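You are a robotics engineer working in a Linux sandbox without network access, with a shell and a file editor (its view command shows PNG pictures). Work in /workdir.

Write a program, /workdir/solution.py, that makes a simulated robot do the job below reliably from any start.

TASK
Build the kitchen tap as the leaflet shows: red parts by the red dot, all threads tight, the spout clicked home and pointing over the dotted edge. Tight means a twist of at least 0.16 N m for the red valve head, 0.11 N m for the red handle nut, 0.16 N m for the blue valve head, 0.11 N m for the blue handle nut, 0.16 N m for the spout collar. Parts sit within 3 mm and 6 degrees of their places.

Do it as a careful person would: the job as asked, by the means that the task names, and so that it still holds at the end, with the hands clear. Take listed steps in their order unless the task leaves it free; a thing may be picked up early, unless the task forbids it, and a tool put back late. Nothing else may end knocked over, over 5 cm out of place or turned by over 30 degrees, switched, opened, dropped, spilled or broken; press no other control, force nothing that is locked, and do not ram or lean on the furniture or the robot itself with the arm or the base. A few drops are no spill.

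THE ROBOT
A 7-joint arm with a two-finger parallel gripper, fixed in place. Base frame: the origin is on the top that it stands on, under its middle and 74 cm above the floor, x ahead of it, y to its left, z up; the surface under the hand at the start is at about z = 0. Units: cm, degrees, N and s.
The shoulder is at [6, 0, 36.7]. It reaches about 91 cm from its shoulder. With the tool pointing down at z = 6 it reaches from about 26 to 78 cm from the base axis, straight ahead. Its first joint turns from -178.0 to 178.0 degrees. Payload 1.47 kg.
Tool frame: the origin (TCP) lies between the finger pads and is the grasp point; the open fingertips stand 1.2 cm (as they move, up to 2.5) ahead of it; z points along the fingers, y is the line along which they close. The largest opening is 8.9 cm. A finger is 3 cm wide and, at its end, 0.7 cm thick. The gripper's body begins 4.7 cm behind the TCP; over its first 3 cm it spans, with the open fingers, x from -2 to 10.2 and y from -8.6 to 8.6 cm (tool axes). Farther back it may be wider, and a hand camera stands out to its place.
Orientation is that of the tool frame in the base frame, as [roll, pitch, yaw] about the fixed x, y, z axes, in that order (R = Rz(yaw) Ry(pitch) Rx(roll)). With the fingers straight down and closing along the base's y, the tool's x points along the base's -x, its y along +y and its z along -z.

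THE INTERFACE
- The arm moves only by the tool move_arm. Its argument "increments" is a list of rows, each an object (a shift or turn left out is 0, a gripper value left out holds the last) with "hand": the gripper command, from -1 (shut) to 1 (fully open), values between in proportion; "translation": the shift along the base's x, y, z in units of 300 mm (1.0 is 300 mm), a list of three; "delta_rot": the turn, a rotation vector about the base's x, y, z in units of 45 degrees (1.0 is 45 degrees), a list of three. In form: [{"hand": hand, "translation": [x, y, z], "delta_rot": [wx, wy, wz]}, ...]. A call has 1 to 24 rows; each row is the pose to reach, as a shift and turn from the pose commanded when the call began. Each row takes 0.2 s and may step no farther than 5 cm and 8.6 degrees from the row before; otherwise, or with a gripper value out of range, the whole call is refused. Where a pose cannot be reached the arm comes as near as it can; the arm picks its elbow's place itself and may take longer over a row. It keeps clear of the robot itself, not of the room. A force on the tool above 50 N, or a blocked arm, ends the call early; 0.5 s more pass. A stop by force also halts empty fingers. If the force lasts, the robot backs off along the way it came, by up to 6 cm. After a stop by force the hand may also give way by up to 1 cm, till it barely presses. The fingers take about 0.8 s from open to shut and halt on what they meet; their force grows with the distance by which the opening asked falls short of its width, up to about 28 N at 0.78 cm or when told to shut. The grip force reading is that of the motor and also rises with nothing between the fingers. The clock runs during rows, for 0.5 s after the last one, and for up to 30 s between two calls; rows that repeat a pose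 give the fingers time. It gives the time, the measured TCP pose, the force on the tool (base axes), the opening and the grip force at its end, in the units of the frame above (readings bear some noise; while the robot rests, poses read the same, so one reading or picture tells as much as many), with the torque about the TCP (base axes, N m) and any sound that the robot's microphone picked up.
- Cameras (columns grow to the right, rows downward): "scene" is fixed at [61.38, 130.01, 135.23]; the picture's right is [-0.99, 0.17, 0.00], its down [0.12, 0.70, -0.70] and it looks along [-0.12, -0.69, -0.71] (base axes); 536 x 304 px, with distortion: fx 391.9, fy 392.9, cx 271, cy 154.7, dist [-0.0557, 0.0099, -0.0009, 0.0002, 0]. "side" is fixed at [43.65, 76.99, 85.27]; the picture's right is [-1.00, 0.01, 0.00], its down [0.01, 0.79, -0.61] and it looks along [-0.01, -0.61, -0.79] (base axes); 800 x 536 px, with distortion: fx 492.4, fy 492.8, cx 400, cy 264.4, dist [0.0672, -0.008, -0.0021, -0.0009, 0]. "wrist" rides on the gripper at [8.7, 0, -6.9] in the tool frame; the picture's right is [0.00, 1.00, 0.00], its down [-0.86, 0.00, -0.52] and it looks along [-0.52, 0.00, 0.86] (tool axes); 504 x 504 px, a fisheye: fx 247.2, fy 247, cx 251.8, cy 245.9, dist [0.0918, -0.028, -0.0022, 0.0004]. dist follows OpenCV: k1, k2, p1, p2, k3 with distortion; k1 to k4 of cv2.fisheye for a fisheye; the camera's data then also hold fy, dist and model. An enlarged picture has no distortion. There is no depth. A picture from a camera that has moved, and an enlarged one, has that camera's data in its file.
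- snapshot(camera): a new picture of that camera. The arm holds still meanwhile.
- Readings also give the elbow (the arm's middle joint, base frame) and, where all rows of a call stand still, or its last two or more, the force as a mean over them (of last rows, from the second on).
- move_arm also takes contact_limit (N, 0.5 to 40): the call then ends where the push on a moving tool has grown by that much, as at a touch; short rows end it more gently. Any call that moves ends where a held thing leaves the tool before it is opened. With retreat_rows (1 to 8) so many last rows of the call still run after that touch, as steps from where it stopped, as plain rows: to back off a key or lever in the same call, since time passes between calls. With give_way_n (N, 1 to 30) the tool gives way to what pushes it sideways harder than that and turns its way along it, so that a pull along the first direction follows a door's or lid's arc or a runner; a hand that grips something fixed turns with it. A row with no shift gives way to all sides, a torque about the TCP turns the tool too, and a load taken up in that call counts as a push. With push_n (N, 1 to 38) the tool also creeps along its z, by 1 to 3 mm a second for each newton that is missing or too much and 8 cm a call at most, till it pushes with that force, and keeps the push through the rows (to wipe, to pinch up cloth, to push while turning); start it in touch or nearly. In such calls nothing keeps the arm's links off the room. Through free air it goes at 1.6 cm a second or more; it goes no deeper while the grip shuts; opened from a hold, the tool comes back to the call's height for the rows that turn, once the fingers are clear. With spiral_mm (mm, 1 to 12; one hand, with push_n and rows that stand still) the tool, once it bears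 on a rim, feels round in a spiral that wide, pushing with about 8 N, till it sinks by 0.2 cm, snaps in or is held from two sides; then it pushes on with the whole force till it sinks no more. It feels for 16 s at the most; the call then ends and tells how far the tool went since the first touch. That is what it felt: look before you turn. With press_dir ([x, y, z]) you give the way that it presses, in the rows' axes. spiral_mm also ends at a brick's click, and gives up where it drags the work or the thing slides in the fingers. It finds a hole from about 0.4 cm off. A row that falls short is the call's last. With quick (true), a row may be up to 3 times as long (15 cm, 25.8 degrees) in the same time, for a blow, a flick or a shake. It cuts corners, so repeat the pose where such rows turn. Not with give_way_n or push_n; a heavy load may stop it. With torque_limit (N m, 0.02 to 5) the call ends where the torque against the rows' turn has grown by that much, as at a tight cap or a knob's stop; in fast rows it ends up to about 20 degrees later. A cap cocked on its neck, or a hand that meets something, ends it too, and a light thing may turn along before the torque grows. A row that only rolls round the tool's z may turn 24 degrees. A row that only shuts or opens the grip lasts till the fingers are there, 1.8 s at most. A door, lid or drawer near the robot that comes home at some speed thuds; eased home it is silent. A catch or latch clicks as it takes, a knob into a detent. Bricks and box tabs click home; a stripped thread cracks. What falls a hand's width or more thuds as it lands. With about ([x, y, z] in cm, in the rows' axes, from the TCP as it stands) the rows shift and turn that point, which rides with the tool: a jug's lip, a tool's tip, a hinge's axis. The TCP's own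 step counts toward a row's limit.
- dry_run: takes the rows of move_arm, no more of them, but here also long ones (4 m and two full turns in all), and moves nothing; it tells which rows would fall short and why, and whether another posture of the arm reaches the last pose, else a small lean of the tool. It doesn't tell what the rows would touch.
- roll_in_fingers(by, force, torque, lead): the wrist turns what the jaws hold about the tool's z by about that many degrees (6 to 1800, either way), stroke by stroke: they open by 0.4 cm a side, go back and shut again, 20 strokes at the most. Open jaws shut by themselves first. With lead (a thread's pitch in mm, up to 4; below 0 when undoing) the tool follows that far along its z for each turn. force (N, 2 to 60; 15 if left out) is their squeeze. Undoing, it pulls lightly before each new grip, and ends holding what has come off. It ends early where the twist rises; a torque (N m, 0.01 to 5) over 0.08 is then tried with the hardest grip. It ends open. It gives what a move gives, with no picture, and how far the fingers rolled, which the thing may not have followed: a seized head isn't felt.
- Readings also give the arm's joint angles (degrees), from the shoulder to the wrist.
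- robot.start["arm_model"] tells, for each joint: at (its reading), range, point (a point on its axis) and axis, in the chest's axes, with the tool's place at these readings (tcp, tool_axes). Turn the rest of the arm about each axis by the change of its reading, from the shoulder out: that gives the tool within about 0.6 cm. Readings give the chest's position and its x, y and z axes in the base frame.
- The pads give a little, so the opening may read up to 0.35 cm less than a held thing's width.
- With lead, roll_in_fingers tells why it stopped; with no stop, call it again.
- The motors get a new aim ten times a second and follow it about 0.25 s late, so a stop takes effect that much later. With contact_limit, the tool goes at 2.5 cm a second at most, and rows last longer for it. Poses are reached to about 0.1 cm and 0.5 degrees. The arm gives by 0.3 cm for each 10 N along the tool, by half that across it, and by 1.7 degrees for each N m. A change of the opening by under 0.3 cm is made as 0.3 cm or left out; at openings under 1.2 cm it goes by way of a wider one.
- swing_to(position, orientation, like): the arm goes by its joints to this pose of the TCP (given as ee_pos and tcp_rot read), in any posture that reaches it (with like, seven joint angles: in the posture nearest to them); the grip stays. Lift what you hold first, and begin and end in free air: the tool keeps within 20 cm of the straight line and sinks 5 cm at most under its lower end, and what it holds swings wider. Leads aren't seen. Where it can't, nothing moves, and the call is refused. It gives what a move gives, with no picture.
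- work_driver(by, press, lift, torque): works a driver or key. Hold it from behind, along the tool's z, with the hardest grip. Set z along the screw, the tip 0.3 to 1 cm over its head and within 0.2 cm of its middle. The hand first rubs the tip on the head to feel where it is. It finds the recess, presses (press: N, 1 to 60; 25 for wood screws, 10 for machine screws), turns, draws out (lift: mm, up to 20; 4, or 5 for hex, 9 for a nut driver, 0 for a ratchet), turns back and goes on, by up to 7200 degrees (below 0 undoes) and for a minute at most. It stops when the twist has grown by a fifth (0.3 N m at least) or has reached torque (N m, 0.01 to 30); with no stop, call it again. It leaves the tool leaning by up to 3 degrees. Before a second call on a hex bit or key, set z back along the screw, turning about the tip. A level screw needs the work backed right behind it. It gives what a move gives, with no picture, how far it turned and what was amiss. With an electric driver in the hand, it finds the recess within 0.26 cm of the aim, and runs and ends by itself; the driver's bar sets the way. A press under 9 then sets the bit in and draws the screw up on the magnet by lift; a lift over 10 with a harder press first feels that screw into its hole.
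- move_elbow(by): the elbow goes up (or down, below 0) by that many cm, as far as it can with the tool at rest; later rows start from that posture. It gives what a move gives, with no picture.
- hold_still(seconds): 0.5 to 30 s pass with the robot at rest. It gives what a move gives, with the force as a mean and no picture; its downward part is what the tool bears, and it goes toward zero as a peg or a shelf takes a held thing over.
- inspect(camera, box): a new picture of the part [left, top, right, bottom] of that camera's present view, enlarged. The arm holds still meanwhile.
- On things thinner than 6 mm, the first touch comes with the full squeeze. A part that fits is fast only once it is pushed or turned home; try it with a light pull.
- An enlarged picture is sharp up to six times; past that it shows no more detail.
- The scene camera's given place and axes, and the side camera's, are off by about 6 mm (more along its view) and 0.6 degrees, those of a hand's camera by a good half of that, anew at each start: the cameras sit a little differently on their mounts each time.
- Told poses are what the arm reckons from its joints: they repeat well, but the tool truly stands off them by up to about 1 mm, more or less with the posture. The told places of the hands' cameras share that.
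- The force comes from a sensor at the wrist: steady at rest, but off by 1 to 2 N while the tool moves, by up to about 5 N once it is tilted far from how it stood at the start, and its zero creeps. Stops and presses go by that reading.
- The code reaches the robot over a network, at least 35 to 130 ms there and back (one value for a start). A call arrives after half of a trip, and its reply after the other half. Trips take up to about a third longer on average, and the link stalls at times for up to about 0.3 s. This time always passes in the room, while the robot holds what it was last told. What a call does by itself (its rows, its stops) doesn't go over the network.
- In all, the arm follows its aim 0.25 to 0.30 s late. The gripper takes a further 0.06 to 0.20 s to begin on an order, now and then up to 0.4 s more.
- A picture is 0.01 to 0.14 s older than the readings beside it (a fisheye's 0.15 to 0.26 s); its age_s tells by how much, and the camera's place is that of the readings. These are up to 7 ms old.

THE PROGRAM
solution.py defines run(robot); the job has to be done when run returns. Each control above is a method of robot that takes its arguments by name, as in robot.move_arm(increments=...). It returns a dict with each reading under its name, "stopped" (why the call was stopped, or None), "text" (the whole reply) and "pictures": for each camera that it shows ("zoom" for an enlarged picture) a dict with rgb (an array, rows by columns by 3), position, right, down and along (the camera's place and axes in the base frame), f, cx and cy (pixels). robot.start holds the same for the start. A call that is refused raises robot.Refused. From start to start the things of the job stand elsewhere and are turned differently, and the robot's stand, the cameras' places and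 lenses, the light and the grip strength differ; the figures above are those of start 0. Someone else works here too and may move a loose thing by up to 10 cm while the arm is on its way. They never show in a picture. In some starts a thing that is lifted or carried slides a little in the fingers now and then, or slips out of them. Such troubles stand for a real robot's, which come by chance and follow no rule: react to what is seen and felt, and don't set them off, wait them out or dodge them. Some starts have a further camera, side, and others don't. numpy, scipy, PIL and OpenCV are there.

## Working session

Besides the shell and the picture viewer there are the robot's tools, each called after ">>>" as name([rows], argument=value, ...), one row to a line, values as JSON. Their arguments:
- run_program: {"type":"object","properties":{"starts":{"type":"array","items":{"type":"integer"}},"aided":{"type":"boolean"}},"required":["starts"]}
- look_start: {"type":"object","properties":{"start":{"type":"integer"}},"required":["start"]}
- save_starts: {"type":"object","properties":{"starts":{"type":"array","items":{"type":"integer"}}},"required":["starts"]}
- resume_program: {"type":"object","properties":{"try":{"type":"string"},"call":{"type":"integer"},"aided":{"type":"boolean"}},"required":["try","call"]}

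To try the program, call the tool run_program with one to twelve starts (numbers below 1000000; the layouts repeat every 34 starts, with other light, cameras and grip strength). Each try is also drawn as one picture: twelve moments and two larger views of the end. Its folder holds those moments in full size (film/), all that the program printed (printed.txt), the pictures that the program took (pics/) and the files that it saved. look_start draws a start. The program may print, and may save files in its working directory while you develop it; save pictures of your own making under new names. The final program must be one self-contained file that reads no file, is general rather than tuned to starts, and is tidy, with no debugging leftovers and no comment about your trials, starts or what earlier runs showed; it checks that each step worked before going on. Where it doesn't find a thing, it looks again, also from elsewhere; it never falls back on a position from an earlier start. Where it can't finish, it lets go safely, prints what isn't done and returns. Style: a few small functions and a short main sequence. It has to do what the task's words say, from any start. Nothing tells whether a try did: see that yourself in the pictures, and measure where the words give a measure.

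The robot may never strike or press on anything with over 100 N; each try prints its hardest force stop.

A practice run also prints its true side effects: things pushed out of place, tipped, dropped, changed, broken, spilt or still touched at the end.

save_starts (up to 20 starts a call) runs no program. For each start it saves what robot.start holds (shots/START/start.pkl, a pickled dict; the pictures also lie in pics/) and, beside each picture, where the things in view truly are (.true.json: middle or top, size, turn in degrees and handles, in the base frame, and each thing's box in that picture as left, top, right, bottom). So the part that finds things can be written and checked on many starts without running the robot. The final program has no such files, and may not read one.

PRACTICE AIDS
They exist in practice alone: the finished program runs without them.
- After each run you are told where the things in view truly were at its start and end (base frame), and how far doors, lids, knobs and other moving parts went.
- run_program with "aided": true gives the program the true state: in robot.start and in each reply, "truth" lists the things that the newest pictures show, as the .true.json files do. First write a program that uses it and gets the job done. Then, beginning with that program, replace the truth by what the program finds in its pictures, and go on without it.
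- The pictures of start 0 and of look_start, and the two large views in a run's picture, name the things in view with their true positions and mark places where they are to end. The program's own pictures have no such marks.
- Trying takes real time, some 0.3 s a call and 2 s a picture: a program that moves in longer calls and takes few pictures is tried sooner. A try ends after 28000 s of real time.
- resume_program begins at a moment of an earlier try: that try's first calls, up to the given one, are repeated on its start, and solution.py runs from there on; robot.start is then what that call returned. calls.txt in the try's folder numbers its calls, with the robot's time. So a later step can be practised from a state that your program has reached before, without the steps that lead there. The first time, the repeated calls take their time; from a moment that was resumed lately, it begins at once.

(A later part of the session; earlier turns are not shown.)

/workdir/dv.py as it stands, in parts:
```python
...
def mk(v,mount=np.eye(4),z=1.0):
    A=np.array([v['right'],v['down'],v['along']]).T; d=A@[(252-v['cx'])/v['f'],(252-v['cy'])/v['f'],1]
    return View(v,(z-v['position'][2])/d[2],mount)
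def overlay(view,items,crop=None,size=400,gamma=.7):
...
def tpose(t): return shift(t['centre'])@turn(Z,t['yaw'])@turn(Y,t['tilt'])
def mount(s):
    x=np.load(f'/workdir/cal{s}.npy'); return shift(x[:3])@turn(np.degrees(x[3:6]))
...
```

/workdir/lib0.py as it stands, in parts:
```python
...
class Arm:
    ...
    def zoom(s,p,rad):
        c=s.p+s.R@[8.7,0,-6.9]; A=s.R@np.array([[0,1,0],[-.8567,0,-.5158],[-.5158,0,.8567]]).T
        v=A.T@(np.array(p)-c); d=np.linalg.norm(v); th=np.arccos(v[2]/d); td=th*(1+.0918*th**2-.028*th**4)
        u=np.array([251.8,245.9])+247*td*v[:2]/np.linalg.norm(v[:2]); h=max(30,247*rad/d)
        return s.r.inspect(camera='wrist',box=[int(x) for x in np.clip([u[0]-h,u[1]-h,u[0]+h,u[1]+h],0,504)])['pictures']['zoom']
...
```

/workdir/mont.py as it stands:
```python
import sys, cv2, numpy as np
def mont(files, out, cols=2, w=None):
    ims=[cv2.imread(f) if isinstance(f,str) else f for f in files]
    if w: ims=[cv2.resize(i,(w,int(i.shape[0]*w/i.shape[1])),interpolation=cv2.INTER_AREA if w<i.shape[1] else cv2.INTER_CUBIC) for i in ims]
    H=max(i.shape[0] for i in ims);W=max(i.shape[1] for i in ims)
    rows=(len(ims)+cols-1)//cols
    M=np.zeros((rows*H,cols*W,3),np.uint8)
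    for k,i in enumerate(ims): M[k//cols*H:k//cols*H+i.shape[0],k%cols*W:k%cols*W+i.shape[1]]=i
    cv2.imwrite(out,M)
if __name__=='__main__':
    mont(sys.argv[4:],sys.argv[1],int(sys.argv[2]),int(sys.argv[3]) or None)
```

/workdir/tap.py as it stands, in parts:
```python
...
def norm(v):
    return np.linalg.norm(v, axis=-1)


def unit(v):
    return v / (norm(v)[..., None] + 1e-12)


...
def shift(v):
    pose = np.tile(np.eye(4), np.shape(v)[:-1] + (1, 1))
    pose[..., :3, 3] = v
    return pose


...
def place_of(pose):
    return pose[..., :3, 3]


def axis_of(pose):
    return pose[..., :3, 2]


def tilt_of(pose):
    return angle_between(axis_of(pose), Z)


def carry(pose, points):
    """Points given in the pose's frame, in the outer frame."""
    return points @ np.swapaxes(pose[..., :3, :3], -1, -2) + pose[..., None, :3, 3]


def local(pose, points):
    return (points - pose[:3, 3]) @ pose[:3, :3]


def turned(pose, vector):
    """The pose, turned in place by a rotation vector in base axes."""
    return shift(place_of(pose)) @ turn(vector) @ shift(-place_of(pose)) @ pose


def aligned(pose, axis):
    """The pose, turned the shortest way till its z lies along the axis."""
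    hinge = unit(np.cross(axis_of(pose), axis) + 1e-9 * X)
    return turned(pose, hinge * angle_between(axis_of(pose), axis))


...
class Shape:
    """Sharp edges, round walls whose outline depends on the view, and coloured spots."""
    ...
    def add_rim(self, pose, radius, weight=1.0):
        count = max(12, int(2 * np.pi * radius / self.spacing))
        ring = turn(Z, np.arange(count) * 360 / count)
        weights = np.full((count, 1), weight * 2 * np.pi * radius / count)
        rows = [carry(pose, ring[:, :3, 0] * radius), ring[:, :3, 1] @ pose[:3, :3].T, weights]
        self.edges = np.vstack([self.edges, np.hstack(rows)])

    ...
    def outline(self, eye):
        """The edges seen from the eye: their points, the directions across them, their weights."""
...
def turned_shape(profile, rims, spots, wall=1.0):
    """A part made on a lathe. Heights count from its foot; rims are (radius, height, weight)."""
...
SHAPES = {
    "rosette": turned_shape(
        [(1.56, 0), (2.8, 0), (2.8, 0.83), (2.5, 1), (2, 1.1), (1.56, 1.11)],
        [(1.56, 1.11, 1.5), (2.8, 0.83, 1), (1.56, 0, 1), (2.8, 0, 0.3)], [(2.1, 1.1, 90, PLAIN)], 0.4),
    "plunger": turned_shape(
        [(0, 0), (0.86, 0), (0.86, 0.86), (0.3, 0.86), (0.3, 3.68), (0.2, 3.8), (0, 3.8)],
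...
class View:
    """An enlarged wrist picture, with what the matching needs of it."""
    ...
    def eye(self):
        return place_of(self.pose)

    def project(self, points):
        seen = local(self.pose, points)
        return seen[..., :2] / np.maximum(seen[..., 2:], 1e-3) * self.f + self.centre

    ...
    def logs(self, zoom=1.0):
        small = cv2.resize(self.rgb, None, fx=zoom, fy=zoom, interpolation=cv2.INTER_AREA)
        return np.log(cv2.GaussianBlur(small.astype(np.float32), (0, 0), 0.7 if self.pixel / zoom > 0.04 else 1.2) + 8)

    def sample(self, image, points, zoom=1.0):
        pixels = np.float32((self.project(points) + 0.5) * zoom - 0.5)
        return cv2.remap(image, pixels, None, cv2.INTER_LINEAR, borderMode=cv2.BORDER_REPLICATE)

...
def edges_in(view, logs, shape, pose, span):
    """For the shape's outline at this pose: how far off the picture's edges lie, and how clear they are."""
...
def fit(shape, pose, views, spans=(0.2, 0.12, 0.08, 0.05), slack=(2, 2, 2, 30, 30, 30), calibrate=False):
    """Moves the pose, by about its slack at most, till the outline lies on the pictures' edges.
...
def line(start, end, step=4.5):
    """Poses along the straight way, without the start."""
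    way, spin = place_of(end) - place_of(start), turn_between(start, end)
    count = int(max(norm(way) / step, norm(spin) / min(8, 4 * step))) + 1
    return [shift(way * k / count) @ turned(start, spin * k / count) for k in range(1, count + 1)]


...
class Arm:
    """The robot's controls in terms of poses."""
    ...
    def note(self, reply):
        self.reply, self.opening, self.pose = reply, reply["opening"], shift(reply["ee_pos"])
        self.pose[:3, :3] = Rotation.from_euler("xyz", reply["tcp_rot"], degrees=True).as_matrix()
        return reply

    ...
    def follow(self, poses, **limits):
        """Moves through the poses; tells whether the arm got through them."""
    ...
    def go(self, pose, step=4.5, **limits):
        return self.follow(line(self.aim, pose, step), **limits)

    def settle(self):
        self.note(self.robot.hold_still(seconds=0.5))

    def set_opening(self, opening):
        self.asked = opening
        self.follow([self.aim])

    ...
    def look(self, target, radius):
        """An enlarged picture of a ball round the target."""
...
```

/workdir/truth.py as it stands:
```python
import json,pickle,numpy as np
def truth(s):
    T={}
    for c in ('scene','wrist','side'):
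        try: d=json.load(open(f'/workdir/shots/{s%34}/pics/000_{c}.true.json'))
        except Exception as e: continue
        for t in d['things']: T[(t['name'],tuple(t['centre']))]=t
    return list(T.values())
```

View /workdir/runs/010_start4/keep.png

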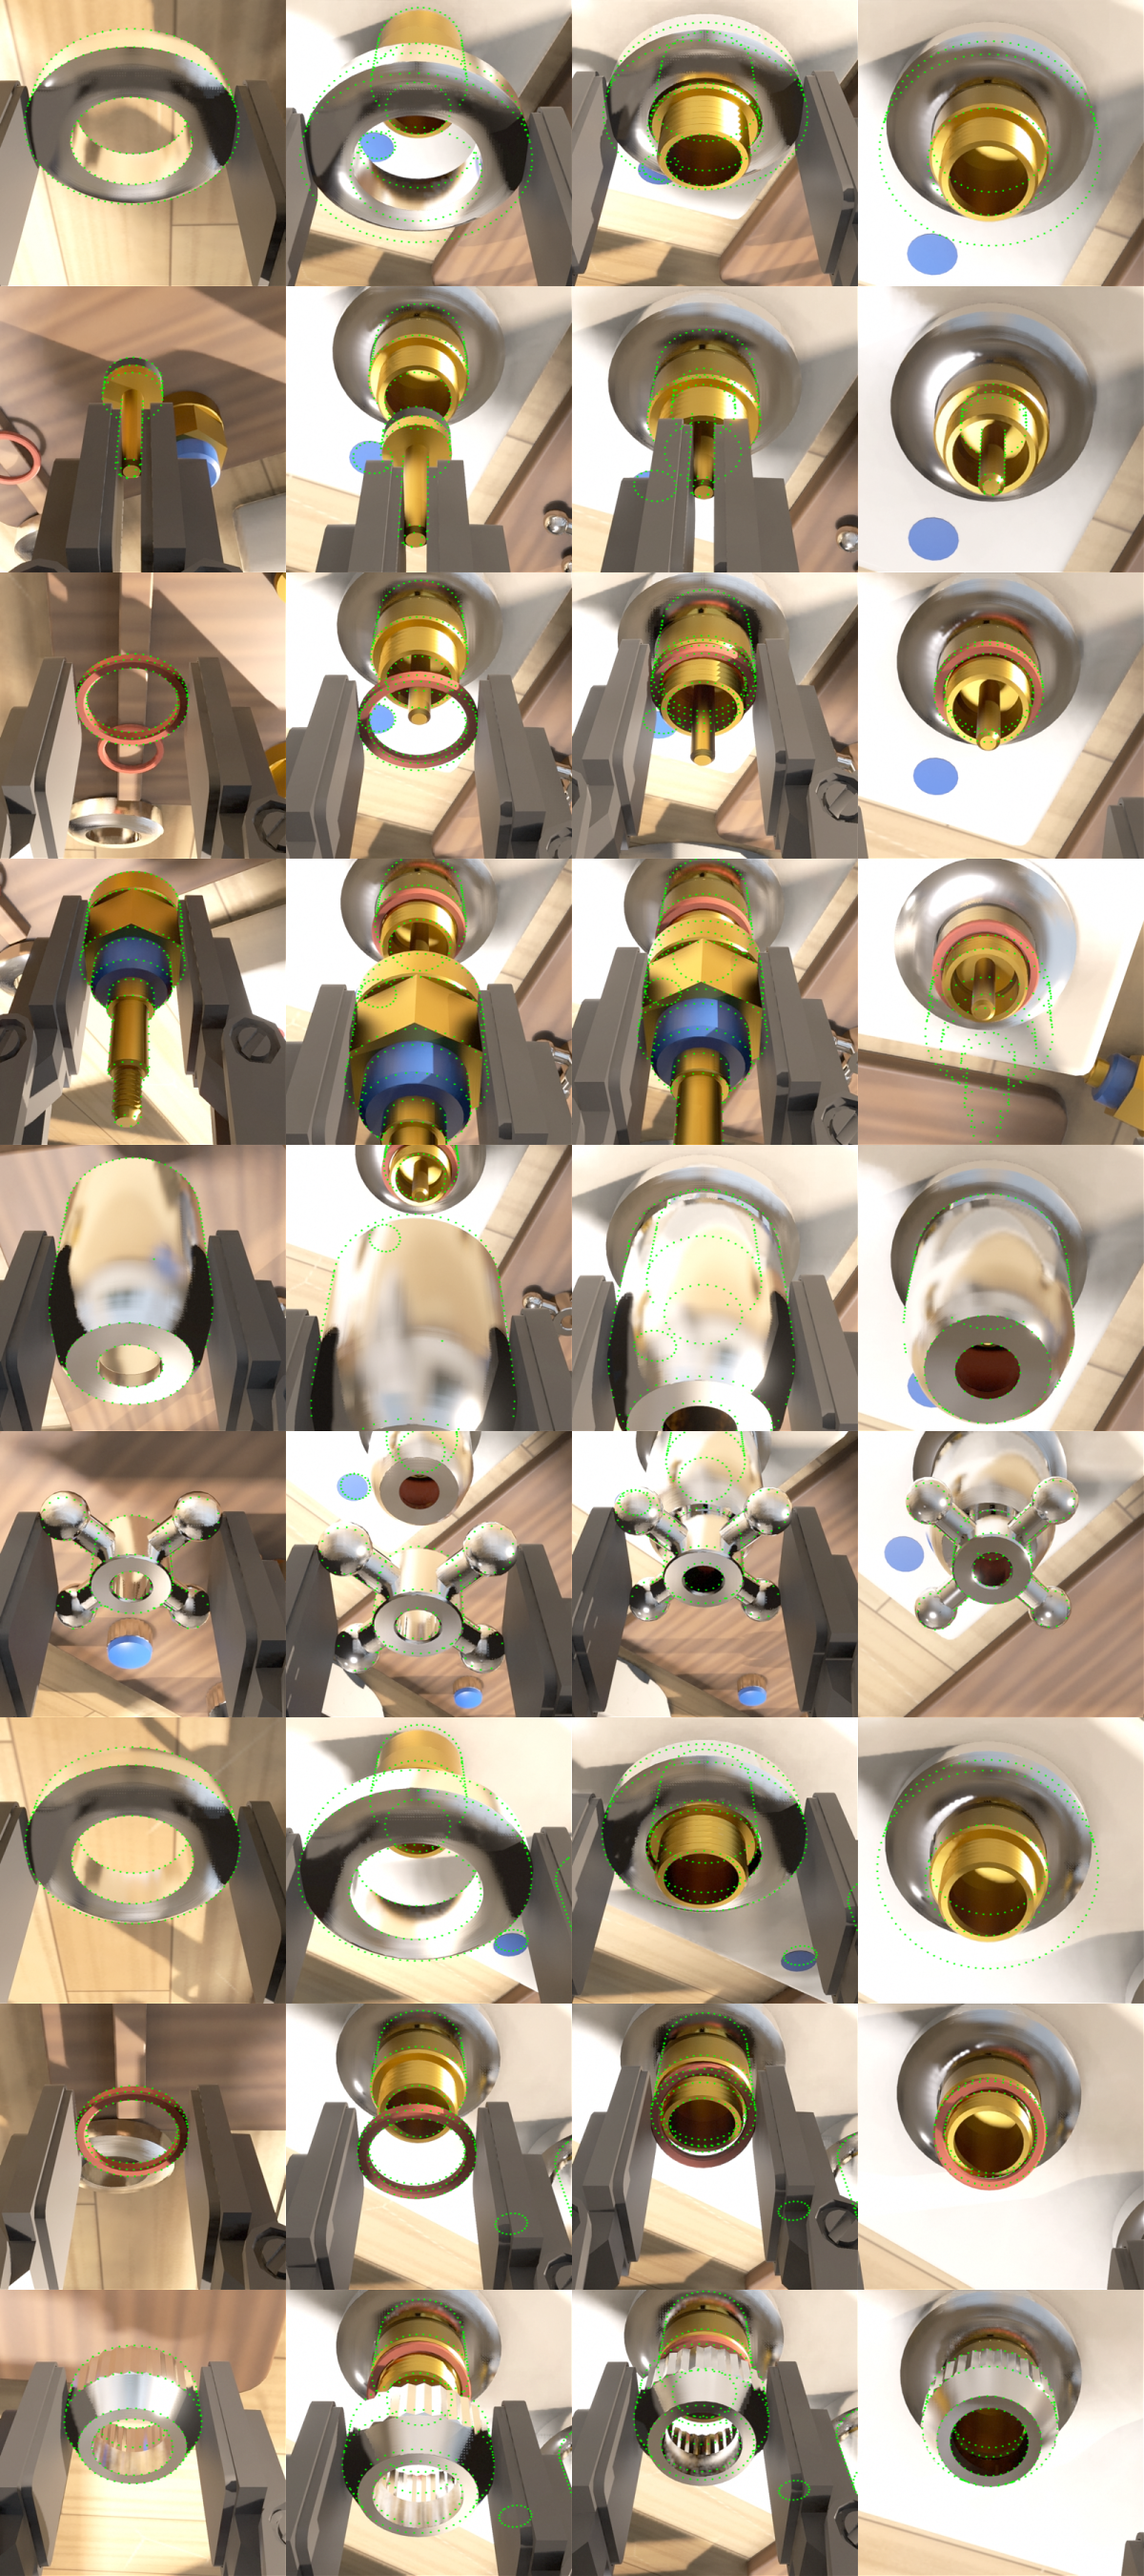

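```bash
cd /workdir
cat > /tmp/t1.py <<'E'
from dv import *
import json
V=pickle.load(open('runs/005_start0/views.pkl','rb')); M=mount(0); T=pickle.load(open('taps.pkl','rb'))[0][0]
ims=[overlay(mk(V[i],M),[],size=500,gamma=.45) for i in (12,26)]
for i,u in((9,9),(6,0)):
    s=Shape(); 
    for z in(4.5,5.9): s.add_rim(shift([u,0,z]),.935)
    ims.append(overlay(mk(V[i],M),[(s,T)],size=500))
# leaflet
import glob
print(glob.glob('runs/00[1-4]*/pics/*zoom*.png')[:40])
T,M=pickle.load(open('taps.pkl','rb'))[4]
fs=sorted(glob.glob('runs/010_start4/pics/*.png'))
def load(f):
    j=json.load(open(f[:-4]+'.json')); j['rgb']=cv2.imread(f)[...,::-1].copy(); return j
print(len(fs),fs[:3],{k:v for k,v in load(fs[5]).items() if k!='rgb'})
mont(ims,'pics/m.png',4)
E
./py /tmp/t1.py
```

```text
['runs/003_start0/pics/004_zoom.png', 'runs/003_start0/pics/008_zoom.png', 'runs/003_start0/pics/005_zoom.png', 'runs/003_start0/pics/007_zoom.png', 'runs/003_start0/pics/009_zoom.png', 'runs/003_start0/pics/001_zoom.png', 'runs/003_start0/pics/006_zoom.png', 'runs/003_start0/pics/003_zoom.png', 'runs/003_start0/pics/002_zoom.png', 'runs/004_start0/pics/033_zoom.png', 'runs/004_start0/pics/035_zoom.png', 'runs/004_start0/pics/038_zoom.png', 'runs/004_start0/pics/039_zoom.png', 'runs/004_start0/pics/034_zoom.png']
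57 ['runs/010_start4/pics/000_scene.png', 'runs/010_start4/pics/000_side.png', 'runs/010_start4/pics/000_wrist.png'] {'position': [7.3, 51.36, 14.28], 'right': [0.9998, -0.0233, 0.0003], 'down': [-0.0201, -0.8549, 0.5183], 'along': [-0.0118, -0.5182, -0.8552], 'f': 722.1, 'cx': 249.3, 'cy': 61.8, 'age_s': 0.223}
```

View /workdir/pics/m.png

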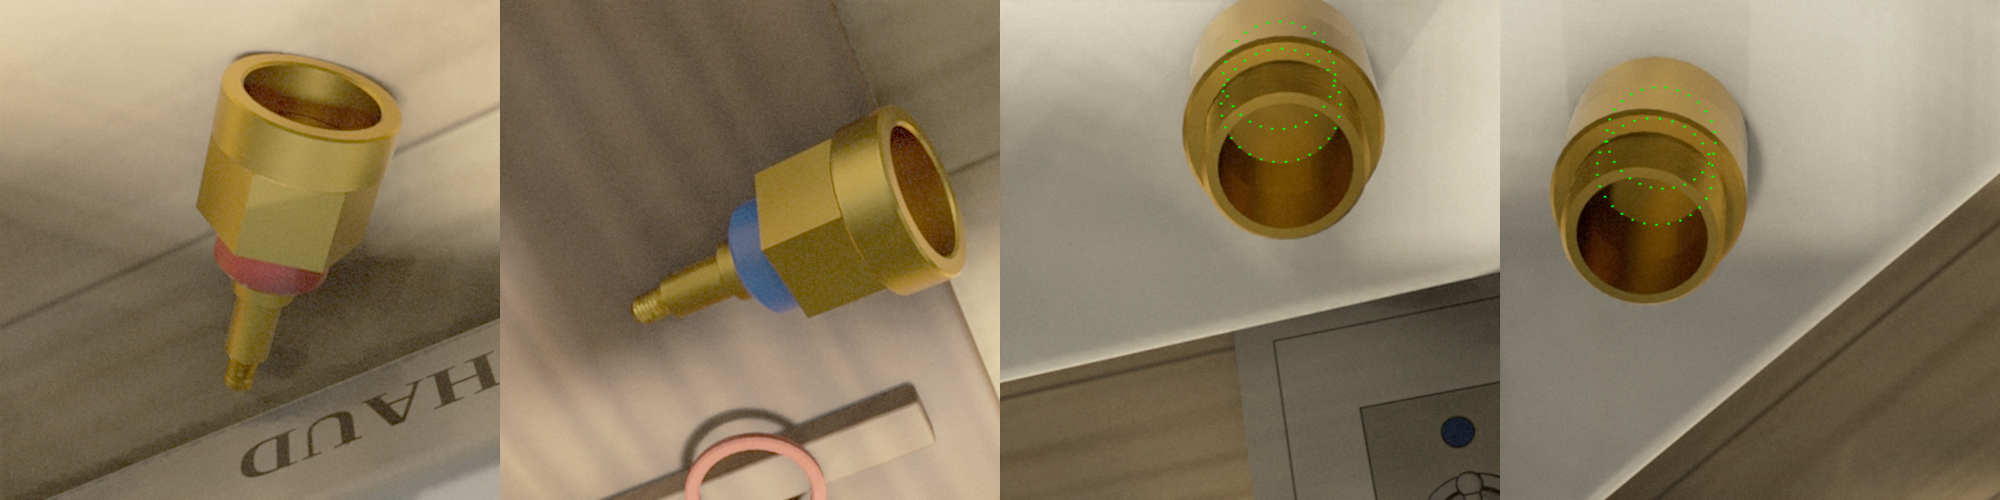

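```bash
cd /workdir && grep -n -B4 -A2 roll_in runs/010_start4/calls.txt | head -12 | cut -c1-200; cat > /tmp/t1.py <<'E'
from dv import *
import json
T,M=pickle.load(open('taps.pkl','rb'))[4]
fs=sorted(glob.glob('runs/010_start4/pics/*zoom.png'))
vs=[loadpic(fs[i],M) for i in (9,11,15,17,21,23)]
c=carry(T,np.array([[-9,0,5.2]]))[0]
P,sc=fit(SHAPES['rosette'],shift(c),vs,(.3,.2,.1,.05)); print(place_of(P)-c+Z*5.2,tilt_of(P),sc)
E
cat >> dv.py <<'E'
def loadpic(f,M=np.eye(4),z=3):
    import json
    j=json.load(open(f[:-4]+'.json')); j['rgb']=cv2.imread(f)[...,::-1].copy(); j['position']=np.array(j['position']); return mk(j,M,z)
E
./py /tmp/t1.py
```

```text
96-96 143.8 s move_arm
97-97 144.9 s hold_still
98-98 147.0 s move_arm
99-99 147.2 s inspect
100:100 167.8 s roll_in_fingers
101-101 169.2 s move_arm
102-102 170.7 s move_arm
--
225-225 355.9 s move_arm
226-226 357.0 s hold_still
227-227 358.4 s move_arm
228-228 358.6 s inspect
[-0.06 -0.    5.11] 0.941385998237034 0.35665186955918454
```

```bash
cd /workdir && cat >> dv.py <<'E'
def devarm(robot,M):
    if 'wrist' not in (robot.start.get('pictures') or {}):
        r=robot.hold_still(seconds=.5); r['pictures']=robot.snapshot(camera='wrist')['pictures']; robot.start=r
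    a=Arm(robot); a.mount=M; return a
_log=None
def say(*x):
    global _log
    if _log is None: _log=open('log.txt','w')
    print(*x,file=_log,flush=True)
def extra(r): return ' '.join(l for l in r['text'].split('\n') if not re.match(r'(clock|ee_pos|tcp_rot|force|torque|opening|grasp_force|joint|elbow|chest|mean|stopped in)',l))[:300]
E
cat > solution.py <<'E'
import sys,os,time,pickle,re
sys.path.insert(0,'/workdir')
from dv import *
def run(robot):
    s=4;T,M=pickle.load(open('/workdir/taps.pkl','rb'))[s]
    a=devarm(robot,M); a.asked=0; keep=[]
    def st(tag):
        r=a.reply; say(' ',tag,r['clock'],place_of(a.pose),'F',r['force'],'T',r['torque'],'open',r['opening'],r['grasp_force'],r['joint angles'],'|',str(r['stopped'])[:60],'|',extra(r))
    st('begin'); c=carry(T,np.array([[-9,0,0]]))[0]
    a.follow([a.aim]*3,push_n=8,spiral_mm=3); a.aim=a.pose; st('spiral')
    keep.append(overlay(a.look(c+Z*10,4),[]))
    if a.pose[2,3]<12.1:
        for k in range(3):
            a.note(robot.roll_in_fingers(by=1800,force=15,torque=.2,lead=2)); a.aim=a.pose; a.asked=a.opening; st('roll')
            keep.append(overlay(a.look(c+Z*10,4),[]))
            if a.reply['stopped']: break
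        a.set_opening(4.5)
    a.go(shift(Z*10)@a.aim); a.settle(); st('up')
    a.note(robot.move_elbow(by=30)); st('elbow')
    for w in (8.9,4,1.5):
        a.set_opening(w); a.settle()
        for cam in ('side','scene'):
            P=pickle.load(open(f'/workdir/shots/4/start.pkl','rb'))['pictures'].get(cam)
            if P is None: continue
            v=View(P,1,np.eye(4)); p=carry(a.pose,np.array([[2,0,-10.]]))[0]; u=v.project(p); h=v.f*20/norm(p-v.eye)
            z=robot.inspect(camera=cam,box=[int(x) for x in (u[0]-h,u[1]-h,u[0]+h,u[1]+h)])['pictures']['zoom']; keep.append(overlay(View(z,100,np.eye(4)),[]))
    mont(keep,'keep.png',4,400)
E
```

```text
(no output)
```

>>> resume_program(try="runs/010_start4", call=98)

```text
start 4: the program crashed; ended at 173 s after 11 calls; force stops 0; side effects: none; picture: runs/011_start4/film.png
truly, at the start (base frame, cm): chrome rosette middle [16.2, 34.9, 1.3], turned -168.0 degrees; fibre gasket middle [17.0, 57.2, 2.2], turned -90.0 degrees; chrome rosette middle [7.0, 42.8, 0.6], turned 44.0 degrees; fibre gasket middle [17.0, 49.7, 2.2], turned -90.0 degrees; chrome rosette middle [7.0, 65.8, 0.6], turned -179.0 degrees; fibre gasket middle [17.0, 42.2, 2.2], turned -90.0 degrees; valve plunger middle [22.9, 50.9, 3.1], turned -118.0 degrees; chrome shroud middle [36.9, -4.1, 4.0], turned -89.0 degrees; cross handle middle [25.0, -1.2, 2.0], turned -90.0 degrees; valve plunger middle [25.0, 46.5, 3.1], turned -90.0 degrees; chrome shroud middle [37.4, -12.1, 4.0], turned -120.0 degrees; cross handle middle [25.0, -10.2, 2.0], turned -90.0 degrees; red valve head middle [32.7, 55.6, 2.3], turned -132.0 degrees; red handle nut middle [23.4, -26.3, 0.8], turned -46.0 degrees; blue valve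 head middle [25.0, 40.5, 4.5], turned -90.0 degrees; blue handle nut middle [17.3, -8.2, 2.0], turned -90.0 degrees
truly, at the end (base frame, cm): chrome rosette middle [16.2, 34.9, 1.3], turned -168.0 degrees; fibre gasket middle [17.0, 57.2, 2.2], turned -90.0 degrees; chrome rosette middle [32.0, 11.0, 5.3], turned -23.0 degrees; fibre gasket middle [32.1, 11.0, 7.3], turned -161.0 degrees; chrome rosette middle [7.0, 65.8, 0.6], turned -179.0 degrees; fibre gasket middle [17.0, 42.2, 2.2], turned -90.0 degrees; valve plunger middle [22.9, 50.9, 3.1], turned -118.0 degrees; chrome shroud middle [36.9, -4.1, 4.0], turned -89.0 degrees; cross handle middle [25.0, -1.2, 2.0], turned -90.0 degrees; valve plunger middle [32.1, 11.0, 7.8], turned -134.0 degrees; chrome shroud middle [37.4, -12.1, 4.0], turned -120.0 degrees; cross handle middle [25.0, -10.2, 2.0], turned -90.0 degrees; red valve head middle [32.7, 55.6, 2.3], turned -132.0 degrees; red handle nut middle [23.4, -26.3, 0.8], turned -46.0 degrees; blue valve head middle [32.1, 11.0, 11.4], turned -135.0 degrees; blue handle nut middle [17.3, -8.2, 2.0], turned -90.0 degrees
Traceback (most recent call last):
  File "solution.py", line 26, in run
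    z=robot.inspect(camera=cam,box=[int(x) for x in (u[0]-h,u[1]-h,u[0]+h,u[1]+h)])['pictures']['zoom']; keep.append(overlay(View(z,100,np.eye(4)),[]))
      ~~~~~~~~~~~~~^^^^^^^^^^^^^^^^^^^^^^^^^^^^^^^^^^^^^^^^^^^^^^^^^^^^^^^^^^^^^^^^
Refused: -7 is not a number from 0 to 304
```

```bash
cd /workdir && cat runs/011_start4/log.txt; ls runs/011_start4/pics runs/011_start4/film; ./py mont.py pics/m.png 4 450 runs/011_start4/pics/*zoom.png
```

```text
  begin 148.2 [32.29 11.04 12.31] F [0.2, 0.2, 0.2] T [0.0, 0.0, -0.02] open 2.72 27.9 [98.6, -72.7, -89.4, 158.9, -83.0, 74.2, 53.7] | None | 
  spiral 165.7 [32.21 11.12 12.28] F [0.5, 0.4, 7.2] T [0.02, 0.03, -0.02] open 2.72 28.4 [98.7, -68.3, -89.3, 159.2, -81.6, 70.2, 54.4] | None | the tool went since the first touch: [-0.13, 0.04, 0.0]
  up 168.3 [32.01 10.99 22.05] F [0.0, -0.1, -0.9] T [0.02, 0.01, -0.02] open 2.72 27.9 [93.3, -71.1, -66.5, 156.7, -61.6, 81.6, 49.2] | None | 
  elbow 170.2 [32.07 11.05 22.02] F [-0.1, 0.0, -1.0] T [-0.01, -0.01, -0.02] open 2.72 27.7 [38.5, -29.3, -16.6, 162.2, -11.4, 46.6, 9.2] | None | out of reach, approached as far as the arm can: row 1
runs/011_start4/film:
00_0s.png
01_12s.png
02_24s.png
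03_44s.png
04_55s.png
05_69s.png
06_84s.png
07_95s.png
08_107s.png
09_127s.png
10_142s.png
11_173s.png

runs/011_start4/pics:
123_wrist.json
123_wrist.png
126_zoom.json
126_zoom.png
132_zoom.json
132_zoom.png
```

View /workdir/pics/m.png

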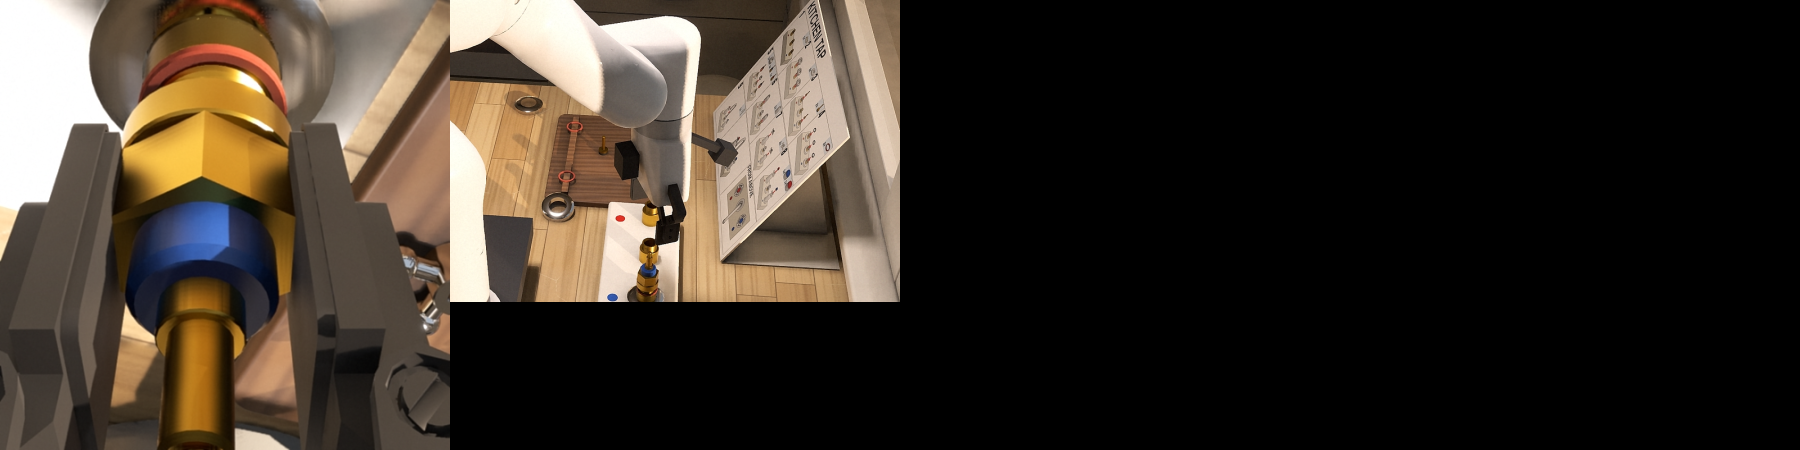

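```bash
cd /workdir && cat > /tmp/t1.py <<'E'
from dv import *
T,M=pickle.load(open('taps.pkl','rb'))[4]
fs=sorted(glob.glob('runs/010_start4/pics/*zoom.png'))
c=carry(T,np.array([[-9,0,0]]))[0]; ims=[]
for f,z in ((fs[21],11),(fs[22],8.65),('runs/011_start4/pics/126_zoom.png',8.6)):
    v=loadpic(f,M,10); best=[]
    for dz in (0,-.3,-.6):
        P,sc=fit(SHAPES['blue head'],shift(c+Z*(z+dz+3.3)),[v],(.15,.1,.05,.04),(.3,.3,.3,3,3,3)); best.append((sc,P)); print(carry(P,np.array([[0,0,-3.3]]))[0]-c,axis_of(P),round(sc,2))
    ims.append(overlay(v,[('blue head',max(best,key=lambda b:b[0])[1]),('sockets',T)],size=600))
mont(ims,'pics/m.png',3)
E
./py /tmp/t1.py
```

```text
[ 0.1   0.03 11.08] [0.01 0.01 1.  ] 0.57
[-0.1  -0.04 10.81] [0.06 0.03 1.  ] 0.37
[-0.05 -0.02 10.44] [0.01 0.01 1.  ] 0.2
[0.16 0.06 8.59] [-0.04 -0.01  1.  ] 0.47
[0.15 0.06 8.63] [0.01 0.01 1.  ] 0.5
[-0.11  0.    7.94] [0.02 0.01 1.  ] 0.28
[-0.01  0.15  8.43] [-0.05 -0.05  1.  ] 0.32
[-0.11  0.06  8.18] [-0.02 -0.03  1.  ] 0.22
[-0.12  0.06  7.92] [ 0.   -0.02  1.  ] 0.2
```

View /workdir/pics/m.png

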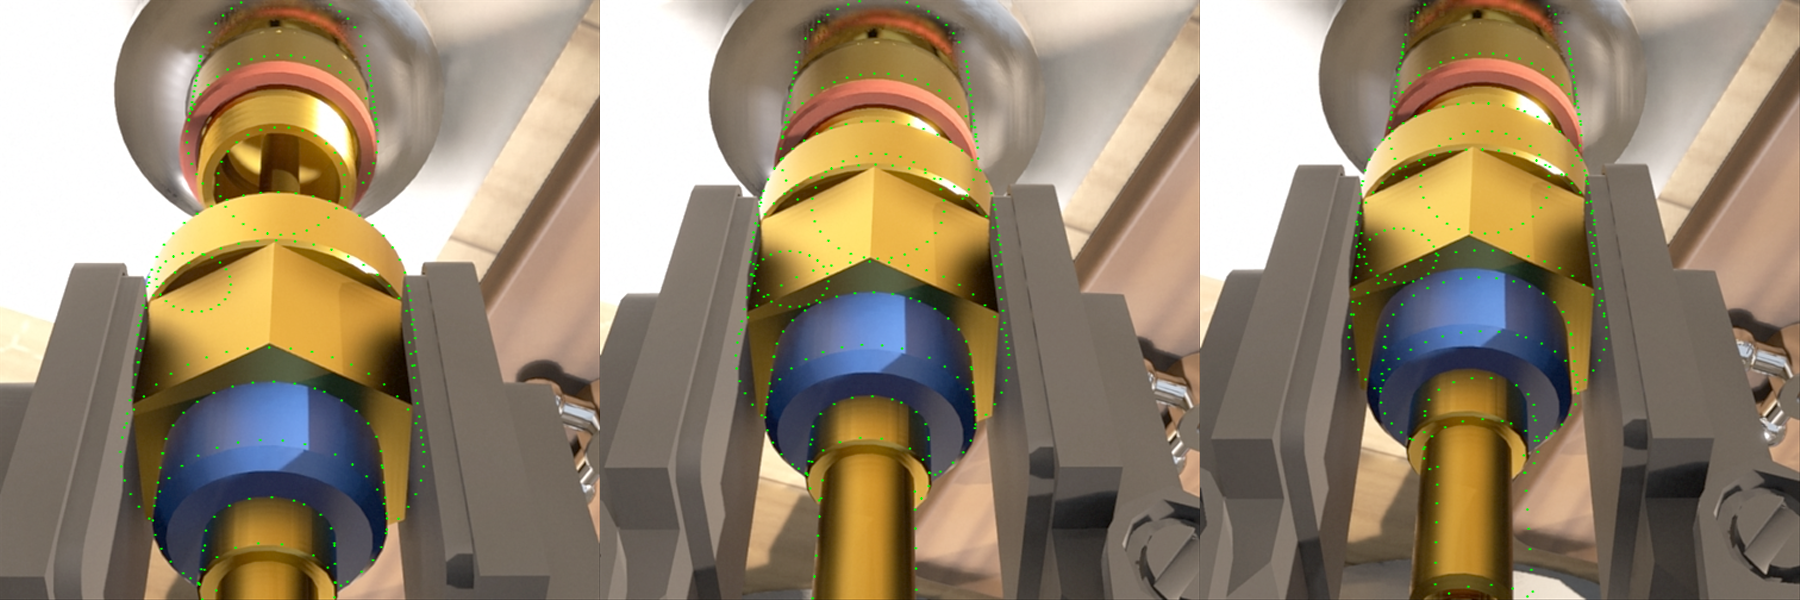

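```bash
cd /workdir && cat >> dv.py <<'E'
def shapefit(make,x0,groups,spans):
    "groups: [(pose,views)], all poses fitted along with the shape's figures"
    from scipy.spatial import cKDTree
    x=np.array(x0,float); poses=[g[0] for g in groups]; n=len(x)
    for span in spans:
        sh=make(x); alt=[make(x+0.01*np.eye(n)[k]) for k in range(n)]; J=[];r=[];W=[]
        for gi,(_,views) in enumerate(groups):
            pose=poses[gi]
            for v in views:
                p,a,w,o,c=edges_in(v,v.logs(),sh,pose,span)
                if len(p)==0: continue
                B=np.zeros((len(p),n+6*len(groups)))
                for k,s2 in enumerate(alt):
                    q=carry(pose,s2.outline(local(pose,v.eye))[0]); d,i=cKDTree(q).query(p); B[:,k]=np.clip(((q[i]-p)*a).sum(1)/0.01,-2,2)*(d<.04)
                B[:,n+6*gi:n+6*gi+6]=np.hstack([a,np.radians(np.cross(p-place_of(pose),a))*10])
                J.append(B); r.append(o); W.append(w*c)
        J=np.vstack(J);r=np.hstack(r);W=np.hstack(W); st=np.zeros(J.shape[1])
        for _ in range(5):
            T=J.T*W/(1+((r-J@st)/(span/3))**2); st=np.linalg.solve(T@J+.02*np.eye(len(st)),T@r)
        x+=st[:n]; poses=[shift(st[n+6*g:n+6*g+3])@turned(P,10*st[n+6*g+3:n+6*g+6]) for g,P in enumerate(poses)]
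    return x,poses
E
cat > /tmp/t1.py <<'E'
from dv import *
taps=pickle.load(open('taps.pkl','rb')); T,M=taps[4]
fs=sorted(glob.glob('runs/010_start4/pics/*zoom.png'))
V=pickle.load(open('runs/005_start0/views.pkl','rb')); M0=taps[0][1]; tr={t['name']:t for t in truth(0)}
c=carry(T,np.array([[-9,0,0]]))[0]
G=[(tpose(tr['red valve head']),[mk(v,M0) for v in V[10:13]]),(tpose(tr['blue valve head']),[mk(v,M0) for v in V[25:28]]),(shift([25.02,40.43,4.45]),[loadpic(f,M) for f in fs[18:20]]),
 (shift(c+[.1,.03,14.38]),[loadpic(fs[21],M,12)]),(shift(c+[.15,.06,11.93]),[loadpic(fs[22],M,12)]),(shift([25.06,40.5,9.45]),[loadpic(fs[20],M,12)])]
G=[(fit(SHAPES['blue head'],P,vs,(.3,.2,.1,.05),(.3,.3,.1,3,3,3))[0],vs) for P,vs in G]
def make(x):
    ri,rs,hs,hh,rb,hb,rc,hc,r1,h1,r2,h2,r3,r4=x
    return turned_shape([(0,1),(ri,1),(ri,0),(rs,0),(rs,hs),(1.4,hs,0),(1.4,hh),(rb,hh),(rb,hb),(rc,hc),(r1,hc),(r1,h1),(r2,h1),(r2,h2),(r3,h2+.03),(r3,6.55),(0,6.6)],
      [(ri,0,1),(rs,0.02,1),(rs,hs,.3),(rb,hh,.7),(rb,hb,.5),(rc,hc,.5),(r1,hc,.7),(r1,h1,.7),(r2,h2,.7),(r4,6.6,1)],[])
x,P=shapefit(make,[1.24,1.6,1,2.65,1.1,3.25,.87,3.6,.57,4.1,.45,5.67,.28,.22],G,[.12,.1,.08,.06,.04,.04,.03]); print(x)
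ims=[]
for p,(_,vs) in zip(P,G):
    print(place_of(p),axis_of(p)); ims+=[overlay(v,[(make(x),p)],size=450) for v in vs]
for i,z in((3,9.7),):
    v=loadpic(fs[i],M,10); Q,sc=fit(SHAPES['rosette'],shift(c+Z*(z+.35)),[v],(.4,.3,.2,.1,.05)); print(place_of(Q)-c-Z*.555,axis_of(Q),sc); ims.append(overlay(v,[('rosette',Q)],size=450))
mont(ims,'pics/m.png',4)
E
./py /tmp/t1.py; tail -5 runs/011_start4/calls.txt
```

```text
[1.27 1.58 1.02 2.58 1.11 3.41 0.97 3.56 0.62 4.11 0.45 5.59 0.29 0.2 ]
[35.01  4.54  1.21] [ 0.13 -0.98 -0.13]
[43.55 12.47  2.29] [ 0.59  0.76 -0.27]
[25.02 40.44  4.43] [-0.01 -0.01  1.  ]
[32.25 11.   14.35] [-0.02  0.    1.  ]
[32.29 11.02 11.9 ] [-0.02 -0.    1.  ]
[25.01 40.33  9.36] [-0.01 -0.02  1.  ]
[0.06 0.   9.42] [-0.  0.  1.] 0.6468212654184928
104 168.3 s hold_still
105 170.2 s move_elbow
106 171.7 s move_arm
107 172.8 s hold_still
108 173.0 s inspect
```

View /workdir/pics/m.png

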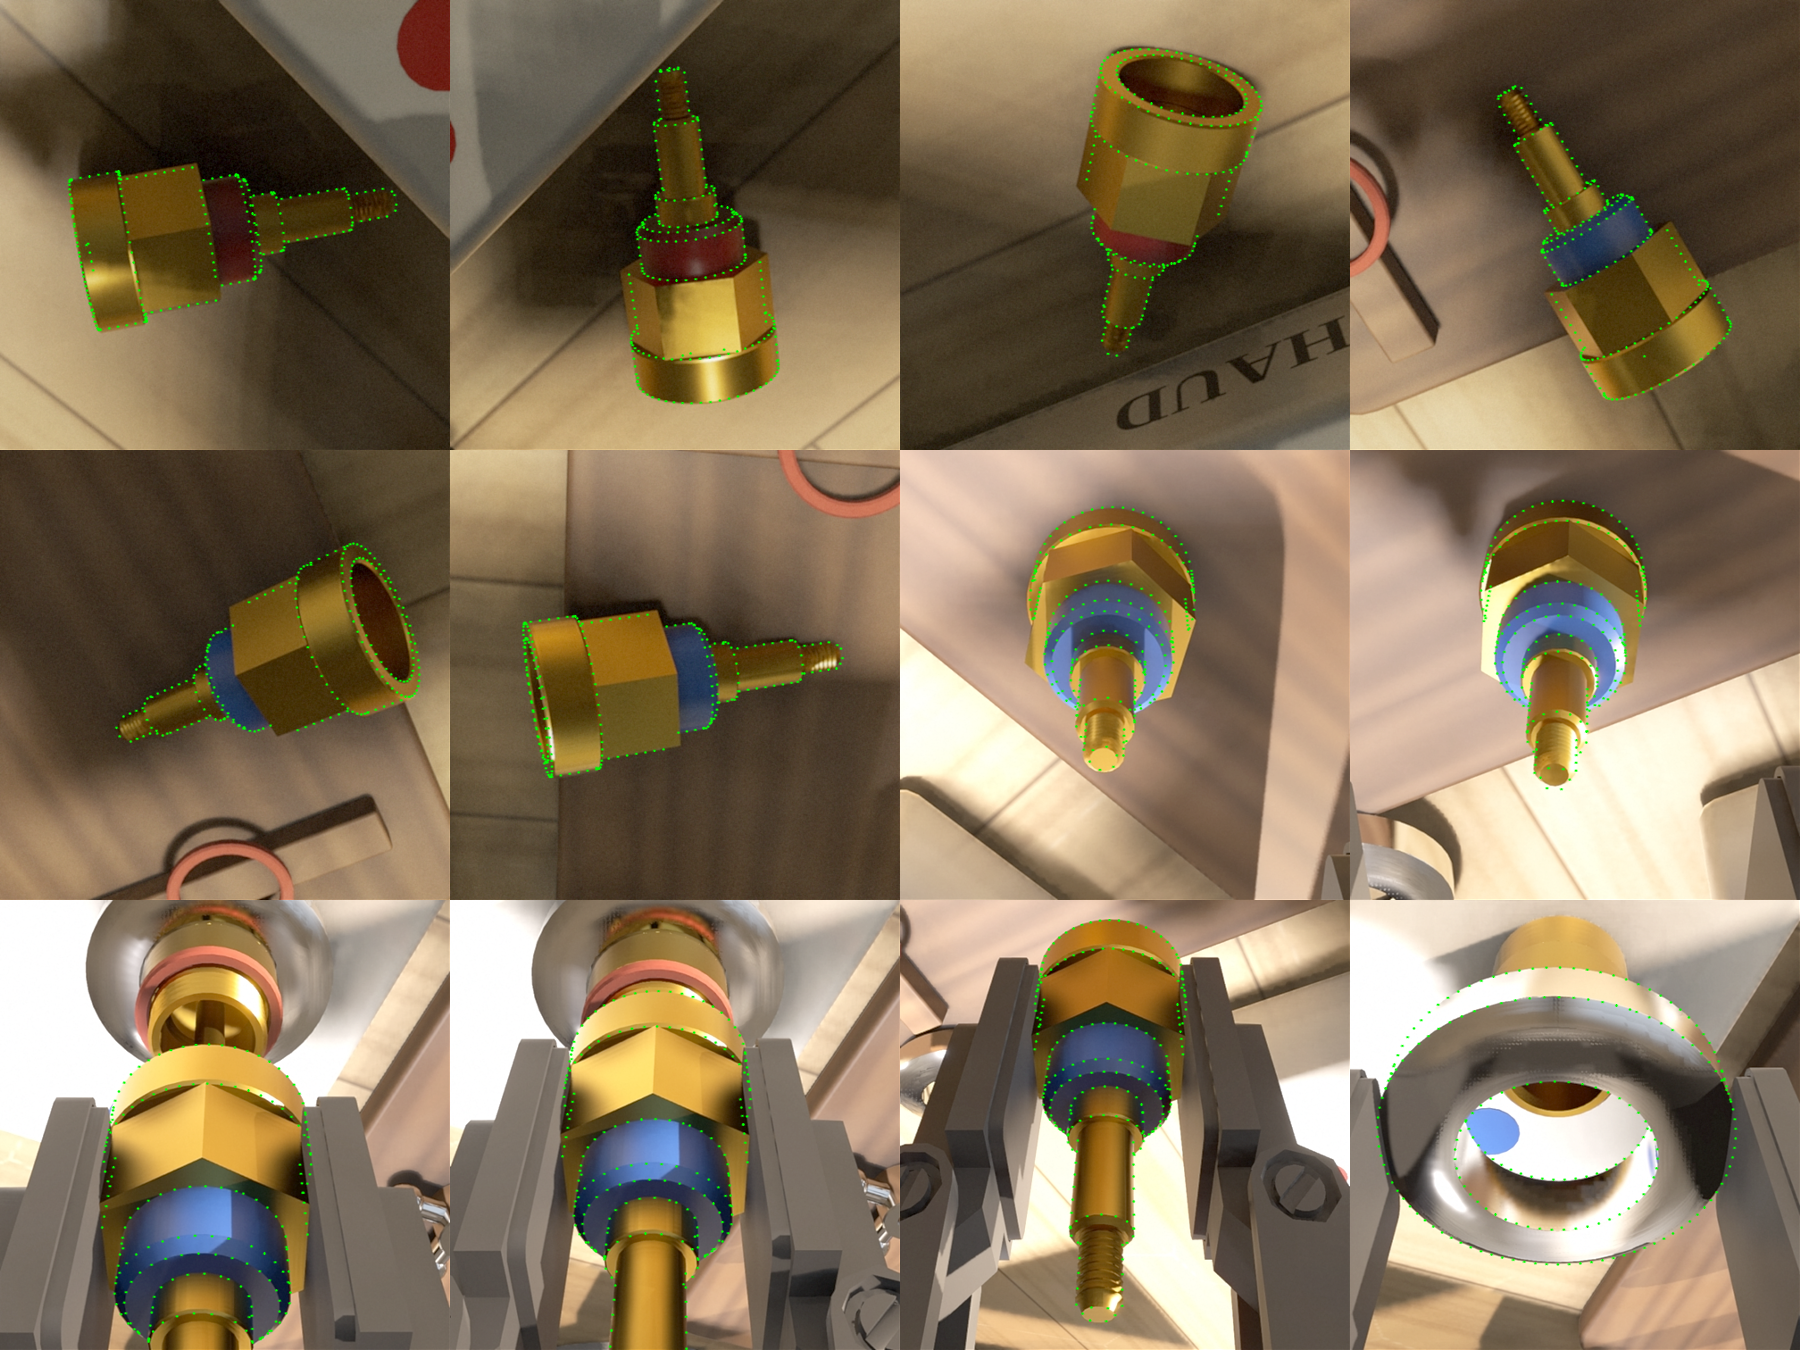

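```bash
cd /workdir && cat >> dv.py <<'E'
def profile_view(v,P,h,rmax=2,k=130,gamma=.55,shape=None):
    ax=axis_of(P); e=unit(np.cross(ax,v.eye-place_of(P))); foot=place_of(P)-ax*h/2
    hs=np.arange(-.5,h+.5,1/k); rs=np.arange(-rmax,rmax,1/k)
    im=v.sample(v.rgb,foot+hs[None,:,None]*ax+rs[:,None,None]*e); im=(255*(im[...,::-1]/255.)**gamma).astype(np.uint8).copy()
    for a in np.arange(0,h+.5,.5): cv2.putText(im,f'{a:g}',(int((a+.5)*k)-5,24),0,.4,(0,255,255)); cv2.line(im,(int((a+.5)*k),0),(int((a+.5)*k),10),(0,255,255))
    if shape is not None:
        for s in(-1,1): cv2.polylines(im,[np.int32([((p[1]+h/2+.5)*k,(s*p[0]+rmax)*k) for p in shape.profile])],False,(0,255,0))
    return im
E
cat > /tmp/t1.py <<'E'
from dv import *
taps=pickle.load(open('taps.pkl','rb')); T,M=taps[4]
fs=sorted(glob.glob('runs/010_start4/pics/*zoom.png'))
V=pickle.load(open('runs/005_start0/views.pkl','rb')); M0=taps[0][1]
sh=SHAPES['blue head']
P=aligned(shift([43.55,12.47,2.29]),np.array([.59,.76,-.27])); P2=aligned(shift([35.01,4.54,1.21]),np.array([.13,-.98,-.13]))
ims=[profile_view(mk(V[27],M0),P,6.6,shape=sh),profile_view(mk(V[10],M0),P2,6.6,shape=sh),profile_view(loadpic(fs[20],M),shift([25.01,40.38,9.43]),6.6,shape=sh),profile_view(loadpic(fs[19],M),shift([25.02,40.44,4.45]),6.6,shape=sh)]
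mont(ims,'pics/m.png',2)
E
./py /tmp/t1.py
```

```text
(no output)
```

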